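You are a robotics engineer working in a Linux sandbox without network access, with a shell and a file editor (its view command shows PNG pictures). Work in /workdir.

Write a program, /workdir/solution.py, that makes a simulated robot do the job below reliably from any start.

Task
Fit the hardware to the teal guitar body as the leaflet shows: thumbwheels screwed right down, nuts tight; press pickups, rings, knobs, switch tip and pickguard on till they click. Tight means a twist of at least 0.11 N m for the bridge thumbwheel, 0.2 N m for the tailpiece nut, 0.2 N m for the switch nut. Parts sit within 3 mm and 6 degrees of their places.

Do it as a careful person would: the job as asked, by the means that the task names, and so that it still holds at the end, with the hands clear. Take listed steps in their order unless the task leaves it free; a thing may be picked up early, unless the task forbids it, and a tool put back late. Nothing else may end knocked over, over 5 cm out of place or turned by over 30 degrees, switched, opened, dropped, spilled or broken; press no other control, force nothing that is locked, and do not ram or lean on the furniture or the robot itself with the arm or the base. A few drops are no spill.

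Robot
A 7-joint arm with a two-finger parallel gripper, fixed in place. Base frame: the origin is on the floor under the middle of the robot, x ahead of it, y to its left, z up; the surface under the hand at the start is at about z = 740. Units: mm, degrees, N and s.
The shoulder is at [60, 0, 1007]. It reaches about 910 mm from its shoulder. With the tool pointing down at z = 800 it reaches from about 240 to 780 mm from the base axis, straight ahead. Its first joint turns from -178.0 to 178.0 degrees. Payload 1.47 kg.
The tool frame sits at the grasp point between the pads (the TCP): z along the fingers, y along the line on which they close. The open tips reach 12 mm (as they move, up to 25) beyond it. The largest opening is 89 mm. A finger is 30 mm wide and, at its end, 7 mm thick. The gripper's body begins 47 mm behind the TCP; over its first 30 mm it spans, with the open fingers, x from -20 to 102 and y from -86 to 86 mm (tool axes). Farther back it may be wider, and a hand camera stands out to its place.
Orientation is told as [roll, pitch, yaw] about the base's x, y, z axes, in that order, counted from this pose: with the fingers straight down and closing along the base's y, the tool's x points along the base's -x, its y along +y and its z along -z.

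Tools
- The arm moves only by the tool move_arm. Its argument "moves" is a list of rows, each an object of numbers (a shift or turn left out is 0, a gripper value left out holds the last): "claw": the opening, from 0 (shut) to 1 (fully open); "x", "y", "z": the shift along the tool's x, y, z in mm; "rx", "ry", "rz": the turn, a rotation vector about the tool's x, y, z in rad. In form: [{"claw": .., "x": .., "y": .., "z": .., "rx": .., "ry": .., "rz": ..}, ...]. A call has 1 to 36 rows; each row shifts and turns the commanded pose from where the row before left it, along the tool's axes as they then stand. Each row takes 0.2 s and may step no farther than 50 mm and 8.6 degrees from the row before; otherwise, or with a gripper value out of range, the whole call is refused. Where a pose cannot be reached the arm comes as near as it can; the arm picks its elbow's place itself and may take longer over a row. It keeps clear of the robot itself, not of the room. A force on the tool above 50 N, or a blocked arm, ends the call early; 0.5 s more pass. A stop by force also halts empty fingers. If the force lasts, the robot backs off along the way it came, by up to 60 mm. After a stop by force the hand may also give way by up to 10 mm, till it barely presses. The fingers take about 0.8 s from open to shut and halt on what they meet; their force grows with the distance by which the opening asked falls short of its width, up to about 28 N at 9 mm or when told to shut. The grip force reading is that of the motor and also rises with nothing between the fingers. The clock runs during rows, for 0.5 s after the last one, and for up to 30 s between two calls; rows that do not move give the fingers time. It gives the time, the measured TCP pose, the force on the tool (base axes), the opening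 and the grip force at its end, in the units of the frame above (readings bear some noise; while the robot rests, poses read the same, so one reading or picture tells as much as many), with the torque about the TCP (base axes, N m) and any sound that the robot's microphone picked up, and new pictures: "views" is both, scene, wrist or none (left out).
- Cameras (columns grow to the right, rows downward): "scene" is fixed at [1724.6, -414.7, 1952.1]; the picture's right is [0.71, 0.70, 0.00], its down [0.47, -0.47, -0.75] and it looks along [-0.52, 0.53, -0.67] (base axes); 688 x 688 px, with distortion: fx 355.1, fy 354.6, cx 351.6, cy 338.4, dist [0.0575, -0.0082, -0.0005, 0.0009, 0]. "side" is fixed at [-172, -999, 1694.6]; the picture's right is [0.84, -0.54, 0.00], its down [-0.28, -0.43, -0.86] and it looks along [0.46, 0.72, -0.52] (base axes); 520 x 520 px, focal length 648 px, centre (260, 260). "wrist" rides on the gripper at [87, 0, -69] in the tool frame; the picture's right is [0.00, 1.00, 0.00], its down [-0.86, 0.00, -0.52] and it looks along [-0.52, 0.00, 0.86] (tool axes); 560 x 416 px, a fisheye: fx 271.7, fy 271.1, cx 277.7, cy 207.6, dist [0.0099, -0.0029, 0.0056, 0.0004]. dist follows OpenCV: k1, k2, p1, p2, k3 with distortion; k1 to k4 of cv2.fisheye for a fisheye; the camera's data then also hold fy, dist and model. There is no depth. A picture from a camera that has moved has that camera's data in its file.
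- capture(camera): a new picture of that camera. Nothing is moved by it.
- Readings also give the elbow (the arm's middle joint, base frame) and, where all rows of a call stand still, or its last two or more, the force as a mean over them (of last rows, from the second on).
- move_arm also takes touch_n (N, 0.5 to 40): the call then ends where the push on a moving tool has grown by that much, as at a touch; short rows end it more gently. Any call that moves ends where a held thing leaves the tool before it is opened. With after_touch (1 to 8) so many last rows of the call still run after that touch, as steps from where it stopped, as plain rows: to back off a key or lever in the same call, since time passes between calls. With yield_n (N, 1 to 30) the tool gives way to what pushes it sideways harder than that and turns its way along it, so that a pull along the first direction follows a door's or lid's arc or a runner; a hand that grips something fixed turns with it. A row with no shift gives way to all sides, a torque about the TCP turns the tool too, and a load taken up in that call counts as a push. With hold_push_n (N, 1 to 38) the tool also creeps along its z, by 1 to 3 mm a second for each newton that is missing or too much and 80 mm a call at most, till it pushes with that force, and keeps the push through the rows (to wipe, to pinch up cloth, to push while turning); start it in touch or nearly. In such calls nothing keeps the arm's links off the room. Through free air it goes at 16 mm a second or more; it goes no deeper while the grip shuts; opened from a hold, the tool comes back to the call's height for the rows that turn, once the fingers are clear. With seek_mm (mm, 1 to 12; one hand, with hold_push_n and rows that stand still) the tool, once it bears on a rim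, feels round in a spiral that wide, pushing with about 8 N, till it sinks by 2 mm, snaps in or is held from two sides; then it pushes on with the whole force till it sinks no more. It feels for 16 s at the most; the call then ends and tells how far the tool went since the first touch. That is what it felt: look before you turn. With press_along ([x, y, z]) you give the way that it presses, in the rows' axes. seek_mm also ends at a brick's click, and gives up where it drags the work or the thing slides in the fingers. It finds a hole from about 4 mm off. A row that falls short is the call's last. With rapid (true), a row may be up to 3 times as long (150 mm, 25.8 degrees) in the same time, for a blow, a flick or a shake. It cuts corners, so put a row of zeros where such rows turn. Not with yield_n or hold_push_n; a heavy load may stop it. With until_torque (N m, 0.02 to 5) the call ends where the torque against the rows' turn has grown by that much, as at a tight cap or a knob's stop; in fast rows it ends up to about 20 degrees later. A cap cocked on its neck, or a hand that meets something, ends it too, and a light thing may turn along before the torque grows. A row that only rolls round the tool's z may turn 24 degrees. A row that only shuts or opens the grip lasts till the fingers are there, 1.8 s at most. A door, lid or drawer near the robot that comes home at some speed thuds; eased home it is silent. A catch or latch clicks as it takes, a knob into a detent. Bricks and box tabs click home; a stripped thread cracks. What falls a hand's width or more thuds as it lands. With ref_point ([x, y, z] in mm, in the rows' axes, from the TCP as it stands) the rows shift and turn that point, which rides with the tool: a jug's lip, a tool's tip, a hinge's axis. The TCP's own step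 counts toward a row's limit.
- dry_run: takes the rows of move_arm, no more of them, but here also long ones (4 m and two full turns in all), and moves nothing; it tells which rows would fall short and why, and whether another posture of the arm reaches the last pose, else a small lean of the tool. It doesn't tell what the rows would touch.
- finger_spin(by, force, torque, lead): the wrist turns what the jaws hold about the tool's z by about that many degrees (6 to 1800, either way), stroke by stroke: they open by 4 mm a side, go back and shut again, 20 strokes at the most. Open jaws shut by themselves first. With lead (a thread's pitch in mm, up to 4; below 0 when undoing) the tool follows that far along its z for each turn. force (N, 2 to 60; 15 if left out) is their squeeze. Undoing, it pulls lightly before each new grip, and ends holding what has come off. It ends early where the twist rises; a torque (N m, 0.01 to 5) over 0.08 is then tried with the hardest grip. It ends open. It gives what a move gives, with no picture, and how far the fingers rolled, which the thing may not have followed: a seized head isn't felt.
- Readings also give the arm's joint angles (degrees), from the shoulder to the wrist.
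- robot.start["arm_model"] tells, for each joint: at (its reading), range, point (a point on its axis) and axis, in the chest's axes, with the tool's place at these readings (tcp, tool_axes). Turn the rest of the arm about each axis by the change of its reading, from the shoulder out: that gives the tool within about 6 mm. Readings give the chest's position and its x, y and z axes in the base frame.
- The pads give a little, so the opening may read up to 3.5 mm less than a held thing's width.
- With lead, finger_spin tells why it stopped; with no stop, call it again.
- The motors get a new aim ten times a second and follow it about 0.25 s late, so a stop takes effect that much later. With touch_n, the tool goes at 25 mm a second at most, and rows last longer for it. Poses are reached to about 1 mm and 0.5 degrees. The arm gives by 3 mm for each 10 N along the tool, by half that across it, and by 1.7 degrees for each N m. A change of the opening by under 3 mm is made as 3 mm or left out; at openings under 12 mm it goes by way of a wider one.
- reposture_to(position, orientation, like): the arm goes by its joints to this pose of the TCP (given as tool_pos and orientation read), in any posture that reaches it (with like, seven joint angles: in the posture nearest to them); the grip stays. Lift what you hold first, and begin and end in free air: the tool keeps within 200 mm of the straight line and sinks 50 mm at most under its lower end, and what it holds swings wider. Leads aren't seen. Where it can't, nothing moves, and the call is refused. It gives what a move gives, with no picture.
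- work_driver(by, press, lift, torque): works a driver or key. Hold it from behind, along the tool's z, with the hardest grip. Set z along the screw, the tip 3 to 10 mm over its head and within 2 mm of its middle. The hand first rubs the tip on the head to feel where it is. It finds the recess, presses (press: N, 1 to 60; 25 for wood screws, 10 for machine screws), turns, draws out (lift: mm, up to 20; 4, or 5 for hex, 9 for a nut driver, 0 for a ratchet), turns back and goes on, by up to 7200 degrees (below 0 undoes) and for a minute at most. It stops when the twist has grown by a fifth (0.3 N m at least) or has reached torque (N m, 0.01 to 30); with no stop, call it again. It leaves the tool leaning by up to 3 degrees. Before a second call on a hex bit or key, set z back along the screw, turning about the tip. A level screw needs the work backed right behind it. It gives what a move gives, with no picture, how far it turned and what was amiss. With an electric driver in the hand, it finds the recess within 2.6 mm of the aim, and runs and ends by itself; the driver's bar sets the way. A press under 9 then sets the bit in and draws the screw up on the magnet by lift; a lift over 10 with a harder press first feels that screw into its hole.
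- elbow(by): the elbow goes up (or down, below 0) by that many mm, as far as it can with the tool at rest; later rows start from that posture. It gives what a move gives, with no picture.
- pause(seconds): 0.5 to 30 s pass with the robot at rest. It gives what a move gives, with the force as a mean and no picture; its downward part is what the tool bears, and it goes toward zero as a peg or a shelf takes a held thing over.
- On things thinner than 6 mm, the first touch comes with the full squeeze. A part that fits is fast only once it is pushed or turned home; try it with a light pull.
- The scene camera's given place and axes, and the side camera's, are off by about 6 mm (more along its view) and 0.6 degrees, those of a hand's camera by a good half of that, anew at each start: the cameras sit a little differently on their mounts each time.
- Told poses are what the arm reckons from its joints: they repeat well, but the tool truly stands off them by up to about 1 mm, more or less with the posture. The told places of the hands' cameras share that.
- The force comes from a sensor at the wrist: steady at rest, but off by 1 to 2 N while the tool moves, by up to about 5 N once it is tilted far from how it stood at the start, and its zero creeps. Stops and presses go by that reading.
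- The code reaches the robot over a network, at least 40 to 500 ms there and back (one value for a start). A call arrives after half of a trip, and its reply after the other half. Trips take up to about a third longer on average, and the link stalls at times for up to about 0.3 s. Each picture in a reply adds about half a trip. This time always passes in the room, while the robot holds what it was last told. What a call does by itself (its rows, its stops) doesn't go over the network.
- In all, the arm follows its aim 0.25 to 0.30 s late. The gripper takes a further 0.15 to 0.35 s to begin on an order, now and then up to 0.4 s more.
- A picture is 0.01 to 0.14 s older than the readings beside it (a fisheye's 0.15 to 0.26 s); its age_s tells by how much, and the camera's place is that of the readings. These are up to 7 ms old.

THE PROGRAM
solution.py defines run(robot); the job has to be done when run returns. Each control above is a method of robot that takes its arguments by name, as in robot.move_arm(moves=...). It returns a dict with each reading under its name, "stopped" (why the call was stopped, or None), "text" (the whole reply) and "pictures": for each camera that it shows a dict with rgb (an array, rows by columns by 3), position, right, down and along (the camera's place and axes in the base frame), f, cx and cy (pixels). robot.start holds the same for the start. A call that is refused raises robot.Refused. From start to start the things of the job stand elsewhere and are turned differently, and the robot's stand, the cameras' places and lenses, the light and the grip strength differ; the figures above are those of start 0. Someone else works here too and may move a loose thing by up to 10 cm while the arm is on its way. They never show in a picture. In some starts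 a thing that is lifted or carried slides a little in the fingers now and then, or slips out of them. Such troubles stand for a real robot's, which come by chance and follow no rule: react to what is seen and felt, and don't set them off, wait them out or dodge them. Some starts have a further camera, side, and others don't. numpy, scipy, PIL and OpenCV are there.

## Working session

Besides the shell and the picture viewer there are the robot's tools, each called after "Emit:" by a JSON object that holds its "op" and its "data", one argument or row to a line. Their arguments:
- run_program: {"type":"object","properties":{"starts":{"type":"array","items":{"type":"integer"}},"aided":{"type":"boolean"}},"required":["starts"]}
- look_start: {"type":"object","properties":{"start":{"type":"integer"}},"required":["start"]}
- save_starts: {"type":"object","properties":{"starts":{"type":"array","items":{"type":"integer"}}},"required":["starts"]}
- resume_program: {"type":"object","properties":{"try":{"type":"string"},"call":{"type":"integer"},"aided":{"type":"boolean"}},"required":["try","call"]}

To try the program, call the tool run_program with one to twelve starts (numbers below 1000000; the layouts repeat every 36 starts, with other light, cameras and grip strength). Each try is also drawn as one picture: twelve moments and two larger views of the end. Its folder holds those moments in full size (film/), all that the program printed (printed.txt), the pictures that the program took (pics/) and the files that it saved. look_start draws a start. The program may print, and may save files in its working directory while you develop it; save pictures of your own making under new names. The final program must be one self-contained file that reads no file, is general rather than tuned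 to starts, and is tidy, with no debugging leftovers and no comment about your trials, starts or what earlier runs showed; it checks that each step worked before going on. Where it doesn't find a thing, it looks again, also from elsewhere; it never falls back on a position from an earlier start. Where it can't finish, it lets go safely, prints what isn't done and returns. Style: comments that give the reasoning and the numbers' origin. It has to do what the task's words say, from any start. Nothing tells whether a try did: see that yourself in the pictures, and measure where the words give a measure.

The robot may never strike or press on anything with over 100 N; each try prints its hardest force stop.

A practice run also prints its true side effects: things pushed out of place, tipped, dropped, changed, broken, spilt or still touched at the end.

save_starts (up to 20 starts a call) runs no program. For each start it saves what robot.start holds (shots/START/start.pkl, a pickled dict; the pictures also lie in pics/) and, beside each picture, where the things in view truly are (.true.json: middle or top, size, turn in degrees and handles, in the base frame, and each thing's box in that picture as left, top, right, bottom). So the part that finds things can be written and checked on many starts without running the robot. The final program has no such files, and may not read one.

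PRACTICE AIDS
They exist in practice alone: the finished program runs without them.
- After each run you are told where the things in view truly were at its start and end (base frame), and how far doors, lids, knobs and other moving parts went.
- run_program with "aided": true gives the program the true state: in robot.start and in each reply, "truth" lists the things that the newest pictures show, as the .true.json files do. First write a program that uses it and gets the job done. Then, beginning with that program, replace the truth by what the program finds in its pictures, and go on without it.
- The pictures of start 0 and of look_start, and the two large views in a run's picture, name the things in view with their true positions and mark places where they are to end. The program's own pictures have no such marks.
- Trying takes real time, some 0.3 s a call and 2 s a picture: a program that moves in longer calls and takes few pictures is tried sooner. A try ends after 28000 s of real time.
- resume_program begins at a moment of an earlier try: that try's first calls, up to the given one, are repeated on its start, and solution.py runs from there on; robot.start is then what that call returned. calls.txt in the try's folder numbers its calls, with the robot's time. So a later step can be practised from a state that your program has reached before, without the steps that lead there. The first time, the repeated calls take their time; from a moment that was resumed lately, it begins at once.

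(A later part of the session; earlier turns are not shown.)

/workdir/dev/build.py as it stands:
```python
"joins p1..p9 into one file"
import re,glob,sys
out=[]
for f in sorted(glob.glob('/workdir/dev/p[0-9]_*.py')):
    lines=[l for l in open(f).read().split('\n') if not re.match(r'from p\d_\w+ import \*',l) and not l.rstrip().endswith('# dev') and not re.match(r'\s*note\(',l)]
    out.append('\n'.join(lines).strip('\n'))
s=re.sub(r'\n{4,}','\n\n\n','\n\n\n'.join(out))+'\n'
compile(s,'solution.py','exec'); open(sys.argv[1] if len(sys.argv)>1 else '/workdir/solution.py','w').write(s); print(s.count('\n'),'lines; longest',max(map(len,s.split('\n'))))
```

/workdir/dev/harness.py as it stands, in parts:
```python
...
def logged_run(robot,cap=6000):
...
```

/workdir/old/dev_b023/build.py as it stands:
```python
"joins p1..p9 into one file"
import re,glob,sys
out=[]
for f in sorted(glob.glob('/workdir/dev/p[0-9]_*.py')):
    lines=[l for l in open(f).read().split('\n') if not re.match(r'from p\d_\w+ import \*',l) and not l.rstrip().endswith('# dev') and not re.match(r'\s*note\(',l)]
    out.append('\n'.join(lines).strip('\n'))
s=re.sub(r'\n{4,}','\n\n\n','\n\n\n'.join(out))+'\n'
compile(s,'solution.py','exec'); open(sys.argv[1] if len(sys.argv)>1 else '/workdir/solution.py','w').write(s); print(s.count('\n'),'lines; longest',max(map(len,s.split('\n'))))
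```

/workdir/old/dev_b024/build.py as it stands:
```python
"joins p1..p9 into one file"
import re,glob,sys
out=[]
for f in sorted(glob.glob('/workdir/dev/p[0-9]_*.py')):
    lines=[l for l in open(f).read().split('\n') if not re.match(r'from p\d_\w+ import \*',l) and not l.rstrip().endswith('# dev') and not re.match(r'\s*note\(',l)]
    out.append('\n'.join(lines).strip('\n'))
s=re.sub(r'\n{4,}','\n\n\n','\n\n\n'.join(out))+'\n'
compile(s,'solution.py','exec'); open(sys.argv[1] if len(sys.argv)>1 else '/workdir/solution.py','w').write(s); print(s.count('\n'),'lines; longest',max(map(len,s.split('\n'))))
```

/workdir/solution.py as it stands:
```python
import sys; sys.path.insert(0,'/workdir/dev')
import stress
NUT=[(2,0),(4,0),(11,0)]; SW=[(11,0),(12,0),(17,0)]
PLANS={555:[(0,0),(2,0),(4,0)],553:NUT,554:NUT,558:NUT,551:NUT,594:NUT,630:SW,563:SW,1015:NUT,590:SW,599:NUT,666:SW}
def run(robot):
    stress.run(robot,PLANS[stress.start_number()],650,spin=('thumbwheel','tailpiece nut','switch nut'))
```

```bash
cd /workdir; cp -r dev old/dev_b030; python dev/build.py /tmp/built.py; wc /tmp/built.py; sed -n 1,330p /tmp/built.py
```

```text
1978 lines; longest 128
  1978  14019 101316 /tmp/built.py
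"""Fits the hardware to the teal guitar body, in the order of the leaflet.

All seeing is done with the wrist camera. Colour gives the rough place of a thing; its exact pose comes from
fitting the edges of its known shape to pictures from several sides. Each part is taken (and first stood upright
on the bench if it lies otherwise), measured again in the fingers, lowered onto its seat by feel, and then screwed,
pressed or laid. A step counts as done only when a twist, a click or a look says so; else it is tried again.

Units are mm, degrees and N. A pose is a 4 by 4 matrix. A part's own frame has x along its length, z up, and its
origin under its middle; the body's has y along the strings, away from the neck, and its origin on the top face.
"""
import collections
import functools
import itertools
import re

import cv2
import numpy as np
from scipy import ndimage
from scipy.linalg import block_diag
from scipy.spatial import ConvexHull
from scipy.spatial.distance import cdist
from scipy.spatial.transform import Rotation


# ---------------------------------------------------------------- Poses

X, Y, Z = np.eye(3)


def turn(axis, degrees):
    """Rotation matrix about a unit axis."""
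    return cv2.Rodrigues(np.radians(degrees) * np.asarray(axis, float))[0]


def rotvec(R):
    return Rotation.from_matrix(R).as_rotvec()


def pose(p=(0, 0, 0), R=np.eye(3)):
    T = np.eye(4)
    T[:3, :3], T[:3, 3] = R, p
    return T


def inv(T):
    return pose(-T[:3, :3].T @ T[:3, 3], T[:3, :3].T)


def apply(T, points):
    return np.asarray(points, float) @ T[:3, :3].T + T[:3, 3]


def shifted(T, by):
    """The pose moved by a vector of the frame that it is given in."""
    return pose(T[:3, 3] + by, T[:3, :3])


def nudged(T, step):
    """The pose shifted by step[:3] and turned about its own origin by step[3:] (rad)."""
    return pose(T[:3, 3] + step[:3], cv2.Rodrigues(np.array(step[3:6], float))[0] @ T[:3, :3])


def nudge_between(A, B):
    """The step that nudges pose A into pose B."""
    return np.r_[B[:3, 3] - A[:3, 3], rotvec(B[:3, :3] @ A[:3, :3].T)]


def gap(A, B):
    """Distance and angle between two poses."""
    return np.linalg.norm(A[:3, 3] - B[:3, 3]), np.degrees(np.linalg.norm(rotvec(A[:3, :3].T @ B[:3, :3])))


def unit(v):
    return v / np.maximum(np.linalg.norm(v, axis=-1, keepdims=True), 1e-9)


def angle(a, b):
    return float(np.degrees(np.arccos(np.clip(unit(a) @ unit(b), -1, 1))))


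def align(a, b):
    """The smallest rotation that takes direction a to direction b."""
    axis = np.cross(a, b)
    if np.linalg.norm(axis) < 1e-6:
        axis = np.cross(a, X if abs(a[0]) < 0.7 else Y)
    return turn(unit(axis), angle(a, b))


def ramp(value, none, full):
    """A soft threshold: 0 at `none` and beyond, 1 at `full` and beyond."""
    return np.clip((value - none) / (full - none), 0, 1)


# ---------------------------------------------------------------- Shapes

def circle(radius, z, at=(0, 0), n=32):
    a = np.arange(n) * 2 * np.pi / n
    return np.c_[at[0] + radius * np.cos(a), at[1] + radius * np.sin(a), np.full(n, z)]


def rect(x_size, y_size, z, at=(0, 0), cut=0.0):
    """Corners of a rectangle at height z; `cut` chamfers them."""
    a, b = x_size / 2, y_size / 2
    half = [(a, cut - b), (a, b - cut), (a - cut, b), (cut - a, b)] if cut else [(a, -b), (a, b)]
    xy = np.r_[half, -np.array(half)] + at
    return np.c_[xy, np.full(len(xy), z)]


def block(x_size, y_size, z0, z1, at=(0, 0), cut=0.0):
    return np.r_[rect(x_size, y_size, z0, at, cut), rect(x_size, y_size, z1, at, cut)]


def rod(diameter, z0, z1, at=(0, 0)):
    return np.r_[circle(diameter / 2, z0, at), circle(diameter / 2, z1, at)]


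def disc(diameter, z, at=(0, 0), facing=1):
    """A round mark (a hole, pole or cap) on a face that looks up (1) or down (-1)."""
    return circle(diameter / 2, z, at, 16), facing * Z


def bores(diameter, top, places=((0, 0),)):
    """The marks of holes that go right through a part."""
    return [disc(diameter, z, at, facing) for at in places for z, facing in ((top, 1), (0, -1))]


class Solid:
    """A convex piece, kept as its corners, face planes and edges."""

    def __init__(self, corners):
        hull = ConvexHull(corners)
        self.corners = corners[hull.vertices]
        self.planes = np.unique(hull.equations.round(5), axis=0)
        self.middle = (corners.min(0) + corners.max(0)) / 2
        self.radius = np.linalg.norm(corners - self.middle, axis=1).max()
        self.edges = []
        normals = hull.equations[:, :3]
        for i, (face, neighbours) in enumerate(zip(hull.simplices, hull.neighbors)):
            for k, j in enumerate(neighbours):
                if j > i and normals[i] @ normals[j] < 0.9999:
                    a, b = corners[np.delete(face, k)]
                    self.edges.append((a, b, normals[i], normals[j]))

    def depth(self, points):
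        """How far points lie inside (below 0: about that far outside)."""
        return -(points @ self.planes[:, :3].T + self.planes[:, 3]).max(-1)

    def hides(self, points, eye, margin):
        """Whether the piece, grown by `margin`, lies between the points and the eye."""
        rays = eye - points
        t = np.clip(((self.middle - points) * rays).sum(1) / (rays * rays).sum(1), 0, 1)
        near = np.linalg.norm(points + t[:, None] * rays - self.middle, axis=1) < self.radius + 2 * abs(margin)
        # Only rays that come near are clipped against the planes; what is left of a ray lies inside.
        height = points[near] @ self.planes[:, :3].T + self.planes[:, 3] - margin
        rate = rays[near] @ self.planes[:, :3].T
        cross = -height / np.where(np.abs(rate) < 1e-9, 1e-9, rate)
        enter = np.where(rate < -1e-9, cross, 0).max(1)
        leave = np.where(rate < -1e-9, 1, cross).min(1)
        near[near] = np.maximum(enter, 0) < np.minimum(leave, 1)
        return near


class Shape:
    """A rigid thing: convex pieces, and outlines drawn on its faces.

    `points` sample all of its edges, `step` apart; `core` are points well inside it.
    """

    def __init__(self, pieces=(), marks=(), step=2.0):
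        self.solids, self.marks = [Solid(np.asarray(p, float)) for p in pieces], marks
        # An edge of over 30 degrees shows as a crease; the facets of a round side show only as its silhouette.
        edges = [e + (e[2] @ e[3] < 0.85,) for s in self.solids for e in s.edges]
        for line, normal in marks:
            edges += [(a, b, normal, normal, True) for a, b in zip(line, np.roll(line, -1, 0))]
        rows = []
        for a, b, n1, n2, sharp in edges:
            count = max(1, round(np.linalg.norm(b - a) / step))
            for k in range(count):
                rows.append(np.r_[a + (b - a) * (k + 0.5) / count, (b - a) / count, n1, n2, sharp])
        rows = np.array(rows)
        self.points, self.spans, self.side1, self.side2 = np.split(rows[:, :12], 4, axis=1)
        self.sharp = rows[:, 12] > 0
        low, high = self.points.min(0), self.points.max(0)
        self.middle = (low + high) / 2
        inside = np.random.default_rng(0).uniform(low, high, (1000, 3))
        self.core = inside[np.max([s.depth(inside) for s in self.solids], 0) > 0.8][:60]

    def hides(self, points, eye, margin=-0.15):
        """Whether the shape covers the points; the slight shrinking keeps it from covering its own edges."""
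        hidden = np.zeros(len(points), bool)
        for solid in self.solids:
            hidden |= solid.hides(points, eye, margin)
        return hidden

    def facing(self, eye):
        """Indices of the edge samples that face the eye: creases, marks and the silhouette."""
        rays = unit(eye - self.points)
        f1, f2 = (rays * self.side1).sum(1), (rays * self.side2).sum(1)
        return np.flatnonzero(np.where(self.sharp, np.maximum(f1, f2) > 0.1, f1 * f2 < 0))

    def seen_from(self, eye):
        index = self.facing(eye)
        return index[~self.hides(self.points[index], eye)]


def joined(placed):
    """One shape made of several, given as (shape, pose)."""
    return Shape([apply(T, solid.corners) for shape, T in placed for solid in shape.solids],
                 [(apply(T, line), T[:3, :3] @ normal) for shape, T in placed for line, normal in shape.marks])


def finger_reach(width):
    """How far the tips lie beyond the TCP: they swing on 55 mm links, which gives 12 mm when open and 25 at most."""
    return np.sqrt(55 ** 2 - (width / 2 - 8.5) ** 2) - 29.85


@functools.lru_cache(None)
def finger_shape(width):
    """Both fingers in the tool frame: a 30 by 7 mm plate, a rib behind it, and the links above."""
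    tip, pieces = finger_reach(width), []
    for side in (1, -1):
        inner = side * width / 2
        pieces += [block(30, 7, tip - 40, tip, (0, inner + side * 3.5)),
                   block(20, 13, tip - 40, tip - 16, (0, inner + side * 6.5)),
                   np.r_[rect(34, 20, tip - 36, (0, inner + side * 16)), rect(40, 66, -60, (0, side * 47))]]
    return Shape(pieces, step=1000)


def fingertips(width):
    """The last millimetre of both fingers."""
    tip = finger_reach(width)
    return Shape([block(30, 7, tip - 1, tip, (0, side * (width / 2 + 3.5))) for side in (1, -1)], step=1000)


# ---------------------------------------------------------------- Pictures

# Where the wrist camera is meant to sit on the tool: it looks 31 degrees in from the tool's z.
MOUNT = pose((86.66, 0, -69.38), turn(Y, -31.14) @ np.c_[Y, -X, Z])
COLUMNS = 560


class Eye:
    """What has to be learnt of the wrist camera."""

    def __init__(self):
        self.told = MOUNT         # where on the tool the robot takes it to sit
        self.mount = MOUNT        # where it truly sits
        self.wood = np.zeros(3)   # the colour that it gives the bench


def log_colour(rgb):
    """Redness, blueness and brightness as logarithms, so that a cast or an exposure only shifts them."""
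    r, g, b = np.moveaxis(np.log(rgb + np.float32(4)), -1, 0)
    return np.stack([r - g, b - g, g], -1)


def share(colour, tint):
    """How well a tint, counted from the bench's wood, goes with a colour or with any of several (0 to 1).

    The limits lie between the materials' own tints: against wood, steel, white and black ("plain") are bluer,
    gold and orange less blue, and teal far less red. Shade makes all things redder and less blue, which is taken out.
    """
    red, blue, light = np.moveaxis(tint, -1, 0)
    shade = np.minimum(light, 0)
    warm, cool = red + 0.08 * shade, blue - 0.15 * shade
    if colour == "plain":
        return ramp(cool, 0.12, 0.22) * ramp(red, 0.08 - 0.08 * shade, -0.04 - 0.08 * shade) * ramp(red, -0.7, -0.5)
    if colour == "pale":
        return share("plain", tint) * ramp(light, -2.0, -1.5)
    if colour == "dark":
        return share("plain", tint) * ramp(light, -0.6, -1.4)
    if colour == "cream":
        return (ramp(cool, 0.03, 0.1) * ramp(cool, 0.36, 0.28) * ramp(warm, 0.04, -0.02)
                * ramp(light, -2.0, -1.5) * ramp(red, -0.7, -0.5))
    if colour == "gold":
        return (ramp(blue - 0.22 * shade + 2 * np.minimum(red, 0), -0.2, -0.35)
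                * ramp(warm, 0.32, 0.22) * ramp(red, -0.5, -0.4))
    if colour == "orange":
        return ramp(cool, -0.2, -0.4) * ramp(warm, 0.15, 0.25)
    if colour == "teal":
        return ramp(red, -0.5, -0.8)
    if colour == "felt":
        return ramp(warm, 0.02, 0.1) * ramp(warm, 0.7, 0.6) * ramp(cool, 0.12, 0.22)
    if colour == "wood":
        return (ramp(np.abs(blue - 0.22 * shade), 0.2 - 0.06 * shade, 0.12 - 0.06 * shade)
                * ramp(np.abs(red + 0.11 * shade), 0.13, 0.08))
    return np.minimum(sum(share(c, tint) for c in colour.split()), 1)


def sample(image, pixels):
    """An image's values at any array of pixel positions (OpenCV takes them only as a rectangle of limited width)."""
    flat = pixels.reshape(-1, 2).astype(np.float32)
    count = len(flat)
    out = cv2.remap(image, np.resize(flat, (count // 1024 + 1, 1024, 2)), None, cv2.INTER_LINEAR,
                    borderMode=cv2.BORDER_REPLICATE)
    return out.reshape((-1,) + image.shape[2:])[:count].reshape(pixels.shape[:-1] + image.shape[2:])


class Picture:
    """A picture of the wrist camera, with its told place and the opening of the fingers at the time."""

    def __init__(self, data, width, eye):
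        axes = Rotation.from_matrix(np.c_[data["right"], data["down"], data["along"]]).as_matrix()
        self.place = pose(data["position"], axes)
        self.eye, self.width, self.rgb = eye, width, data["rgb"]
        self.focal = np.array([data["f"], data["fy"]])
        self.centre = np.array([data["cx"], data["cy"]])
        self.dist = data["dist"]

    @property
    def tool(self):
        return self.place @ inv(self.eye.told)

    @property
    def camera(self):
        return self.tool @ self.eye.mount

    def soft(self):
        """The picture with its grain evened out: the root makes the noise alike in dark and bright parts."""
        return cv2.GaussianBlur(np.sqrt(self.rgb.astype(np.float32) + 6), (0, 0), 0.6)

    def tint(self):
        """Log colour against the bench's wood; the lit wood in this very picture sets the exposure."""
        tint = log_colour(self.soft ** 2 - 6) - self.eye.wood
        few = tint[::4, ::4].reshape(-1, 3)
        wood = few[(np.abs(few[:, 0]) < 0.06) & (np.abs(few[:, 1]) < 0.09) & (few[:, 2] > -1), 2]
        return (tint - (0, 0, np.percentile(wood, 70) if len(wood) > 200 else 0)).astype(np.float32)
```

```bash
cd /workdir; cat dev/build.py; cat dev/harness.py; nproc
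```

```text
"joins p1..p9 into one file"
import re,glob,sys
out=[]
for f in sorted(glob.glob('/workdir/dev/p[0-9]_*.py')):
    lines=[l for l in open(f).read().split('\n') if not re.match(r'from p\d_\w+ import \*',l) and not l.rstrip().endswith('# dev') and not re.match(r'\s*note\(',l)]
    out.append('\n'.join(lines).strip('\n'))
s=re.sub(r'\n{4,}','\n\n\n','\n\n\n'.join(out))+'\n'
compile(s,'solution.py','exec'); open(sys.argv[1] if len(sys.argv)>1 else '/workdir/solution.py','w').write(s); print(s.count('\n'),'lines; longest',max(map(len,s.split('\n'))))
"development harness: logs notes and calls"
import os; os.environ['OMP_NUM_THREADS']=os.environ['OPENBLAS_NUM_THREADS']='1'
import sys, time, pickle, traceback, fcntl, resource
from p9_job import *
import p8_scene
cv2.setNumThreads(1)
np.set_printoptions(precision=2,suppress=True,linewidth=250)
def show(T): return np.r_[T[:3,3],Rotation.from_matrix(T[:3,:3]).as_euler('xyz',degrees=True)]
def fmt(t):
    if isinstance(t,np.ndarray) and t.shape==(4,4): return '('+' '.join('%.1f'%v for v in show(t))+')'
    if isinstance(t,np.ndarray): return '['+' '.join('%.1f'%v for v in t.ravel())+']'
    if isinstance(t,(float,np.floating)): return '%.2f'%t
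    return str(t)
NAMES={'bridge':'guitar bridge','thumbwheel':'bridge thumbwheel','ring':'pickup ring','knob':'dome knob'}
def truth_of(tap,kind=None,last=18):
    out={}
    for tr in tap.truths[-last:]:
        for t in tr:
            if kind is None or t['name']==NAMES.get(kind,kind): out[(t['name'],)+tuple(np.round(np.array(t['centre'])/3))]=t
    return list(out.values())
def brief(ts): return '; '.join('%s tilt %s'%([round(v) for v in t['centre']],t.get('tilt')) for t in ts)
def record(job,tap,what,k0,before,**more):
    with open('rec.pkl','ab') as f: pickle.dump(dict(what=what,n=tap.n,shots=tap.shots[k0:],before=before,truth=truth_of(tap,None,len(tap.shots)-k0),**more),f)
def tapped(job,tap):
    "records surveys and close looks for replay"
    sc=job.scene; survey,close=sc.survey,sc.close_look
    def small():
        d=state(job); d.pop('land'); d.pop('tall'); d.pop('offsets'); return d
    job.kind=None; locate=sc.locate
    def l2(kind): job.kind=kind; return locate(kind)
    sc.locate=l2
    def s2():
        k0,b=len(tap.shots),small(); survey(); record(job,tap,'survey',k0,b,wanted=dict(sc.wanted()),after=small(),kind=job.kind)
        if job.kind: note('truth',job.kind,brief(truth_of(tap,job.kind)))
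    def c2(part,*a):
        k0,b=len(tap.shots),small(); r=close(part,*a); record(job,tap,'close',k0,b,part=tuple(part),result=r and tuple(r))
        ts=sorted(truth_of(tap,part.kind,3),key=lambda t:np.linalg.norm(t['centre']-middle(r or part)))[:1]
        if ts and (not r or np.linalg.norm(ts[0]['centre']-middle(r))>2.5 or abs((ts[0].get('tilt') or 0)-angle(r.T[:3,2],Z))>6): note('  MISMATCH',brief(ts),r and (middle(r).round(),round(angle(r.T[:3,2],Z))))
        return r
    sc.survey,sc.close_look=s2,c2
class Tap:
    "counts and logs the robot's calls"
    def __init__(s,robot,log): s.r=robot; s.start=robot.start; s.Refused=robot.Refused; s.n=0; s.t=0; s.log=log; s.last=robot.start; s.truth=robot.start.get('truth'); s.shots=[]; s.truths=[]; s.all=open('all.txt','w',buffering=1)
    def __getattr__(s,name):
        def f(**kw):
            try: r=getattr(s.r,name)(**kw)
            except s.Refused as e: print(f'#{s.n} {name} REFUSED {e}',file=s.log); raise
            s.n+=1; s.t=r.get('time_s',s.t)
            if name=='capture':
                s.truth=r.get('truth'); s.shots.append((list(r['pictures']['wrist']['position']),s.last['grip_width'])); s.truths=s.truths[-17:]+[s.truth or []]; return r
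            s.last=r
            print(f"#{s.n} t{s.t:.0f} {name} n={len(kw.get('moves',()))} {' '.join(f'{k}={v}' for k,v in kw.items() if k not in ('moves','position','orientation','like','press_along'))} p={fmt(np.array(r['tool_pos']))} o={fmt(np.array(r['orientation']))} F={fmt(np.array(r['force']))} w={r['grip_width']} {str(r['stopped'] or '')[:60]}",file=s.all)
            extra=[l for l in r['text'].split('\n') if l and not l.startswith(('time_s','tool_pos','orientation','force','mean force','torque','grip','joint','elbow','chest','truth','stops so far')) and 'as was asked' not in l and 'shut on nothing' not in l]
            if extra: print(f"#{s.n} t{s.t:.0f} {name} p={fmt(np.array(r['tool_pos']))} F={fmt(np.array(r['force']))} w={r['grip_width']}",' | '.join(extra)[:260].replace('; the commanded pose is now the measured one',''),file=s.log)
            return r
        return f
def begin(robot):
    log=open('log.txt','w',buffering=1); tap=Tap(robot,log); t0=time.time()
    def hook(*a):
        if a[0]=='=====': a[-1] and save(a[-1],tap); a=a[:-1]+('real %.0f cpu %.0f MB %d'%(time.time()-t0,time.process_time(),resource.getrusage(0).ru_maxrss//1024),)
        if a[0]=='hand':
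            T=a[-1]; m=apply(T,SHAPES[a[1]].middle); near=sorted(tap.truth or [],key=lambda t:np.linalg.norm(t['centre']-m))
            a=a[:-1]+((np.array(near[0]['centre'])-m,near[0]['tilt']) if near and np.linalg.norm(near[0]['centre']-m)<25 else ())
        print(f'#{tap.n} t{tap.t:.0f}',*map(fmt,a),file=log)
    NOTES.append(hook)
    return tap,log
def state(job):
    sc=job.scene
    return dict(told=job.arm.eye.told,mount=job.arm.eye.mount,wood=job.arm.eye.wood,offsets=job.arm.offsets[-20:],B=sc.B,fitted=list(sc.fitted),loose=[tuple(p) for p in sc.loose],land=sc.land.astype('float16'),tall=job.arm.tall)
def save(job,tap): pickle.dump(state(job),open(f'state{tap.n:04d}.pkl','wb'))
def restore(job,path):
    d=pickle.load(open(path,'rb')); sc=job.scene; a=job.arm
    a.eye.told=d.get('told',MOUNT); a.eye.mount,a.eye.wood,a.offsets,sc.B,sc.fitted,sc.land,a.tall=d['mount'],d['wood'],d['offsets'],d['B'],d['fitted'],d['land'].astype(float),d['tall']; sc.loose=[Part(*p) for p in d['loose']]
def start_number(): return int(os.getcwd().split('start')[-1].split('_')[0])
def runpic(run,n,state,width=88.8):
    import json
    d=json.load(open(f'/workdir/runs/{run}/pics/{n:03d}_wrist.json')); d['rgb']=cv2.imread(f'/workdir/runs/{run}/pics/{n:03d}_wrist.png')[...,::-1]
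    eye=Eye(); eye.mount,eye.wood=state['mount'],state['wood']; return Picture(d,width,eye)
def logged_run(robot,cap=6000):
    "the plain job, with logs"
    import p9_job
    tap,log=begin(robot); sys.stdout=log; J=p9_job.Job; t0=time.time()
    class Logged(J):
        def __init__(s,r):
            J.__init__(s,r); tapped(s,tap); locate=s.scene.locate
            def capped(kind):
                if tap.t>cap or time.time()-t0>2.2*cap: raise Lost('OVER')
                return locate(kind)
            s.scene.locate=capped
    p9_job.Job=Logged; p9_job.run(tap); note('=====','end',None)
2
```

```bash
cd /workdir; cat > solution.py <<'E'
import sys; sys.path.insert(0,'/workdir/dev')
import harness
def run(robot): harness.logged_run(robot)
E
df -h /workdir | tail -1
```

```text
/dev/vda        252G   11G   71G  13% /
```

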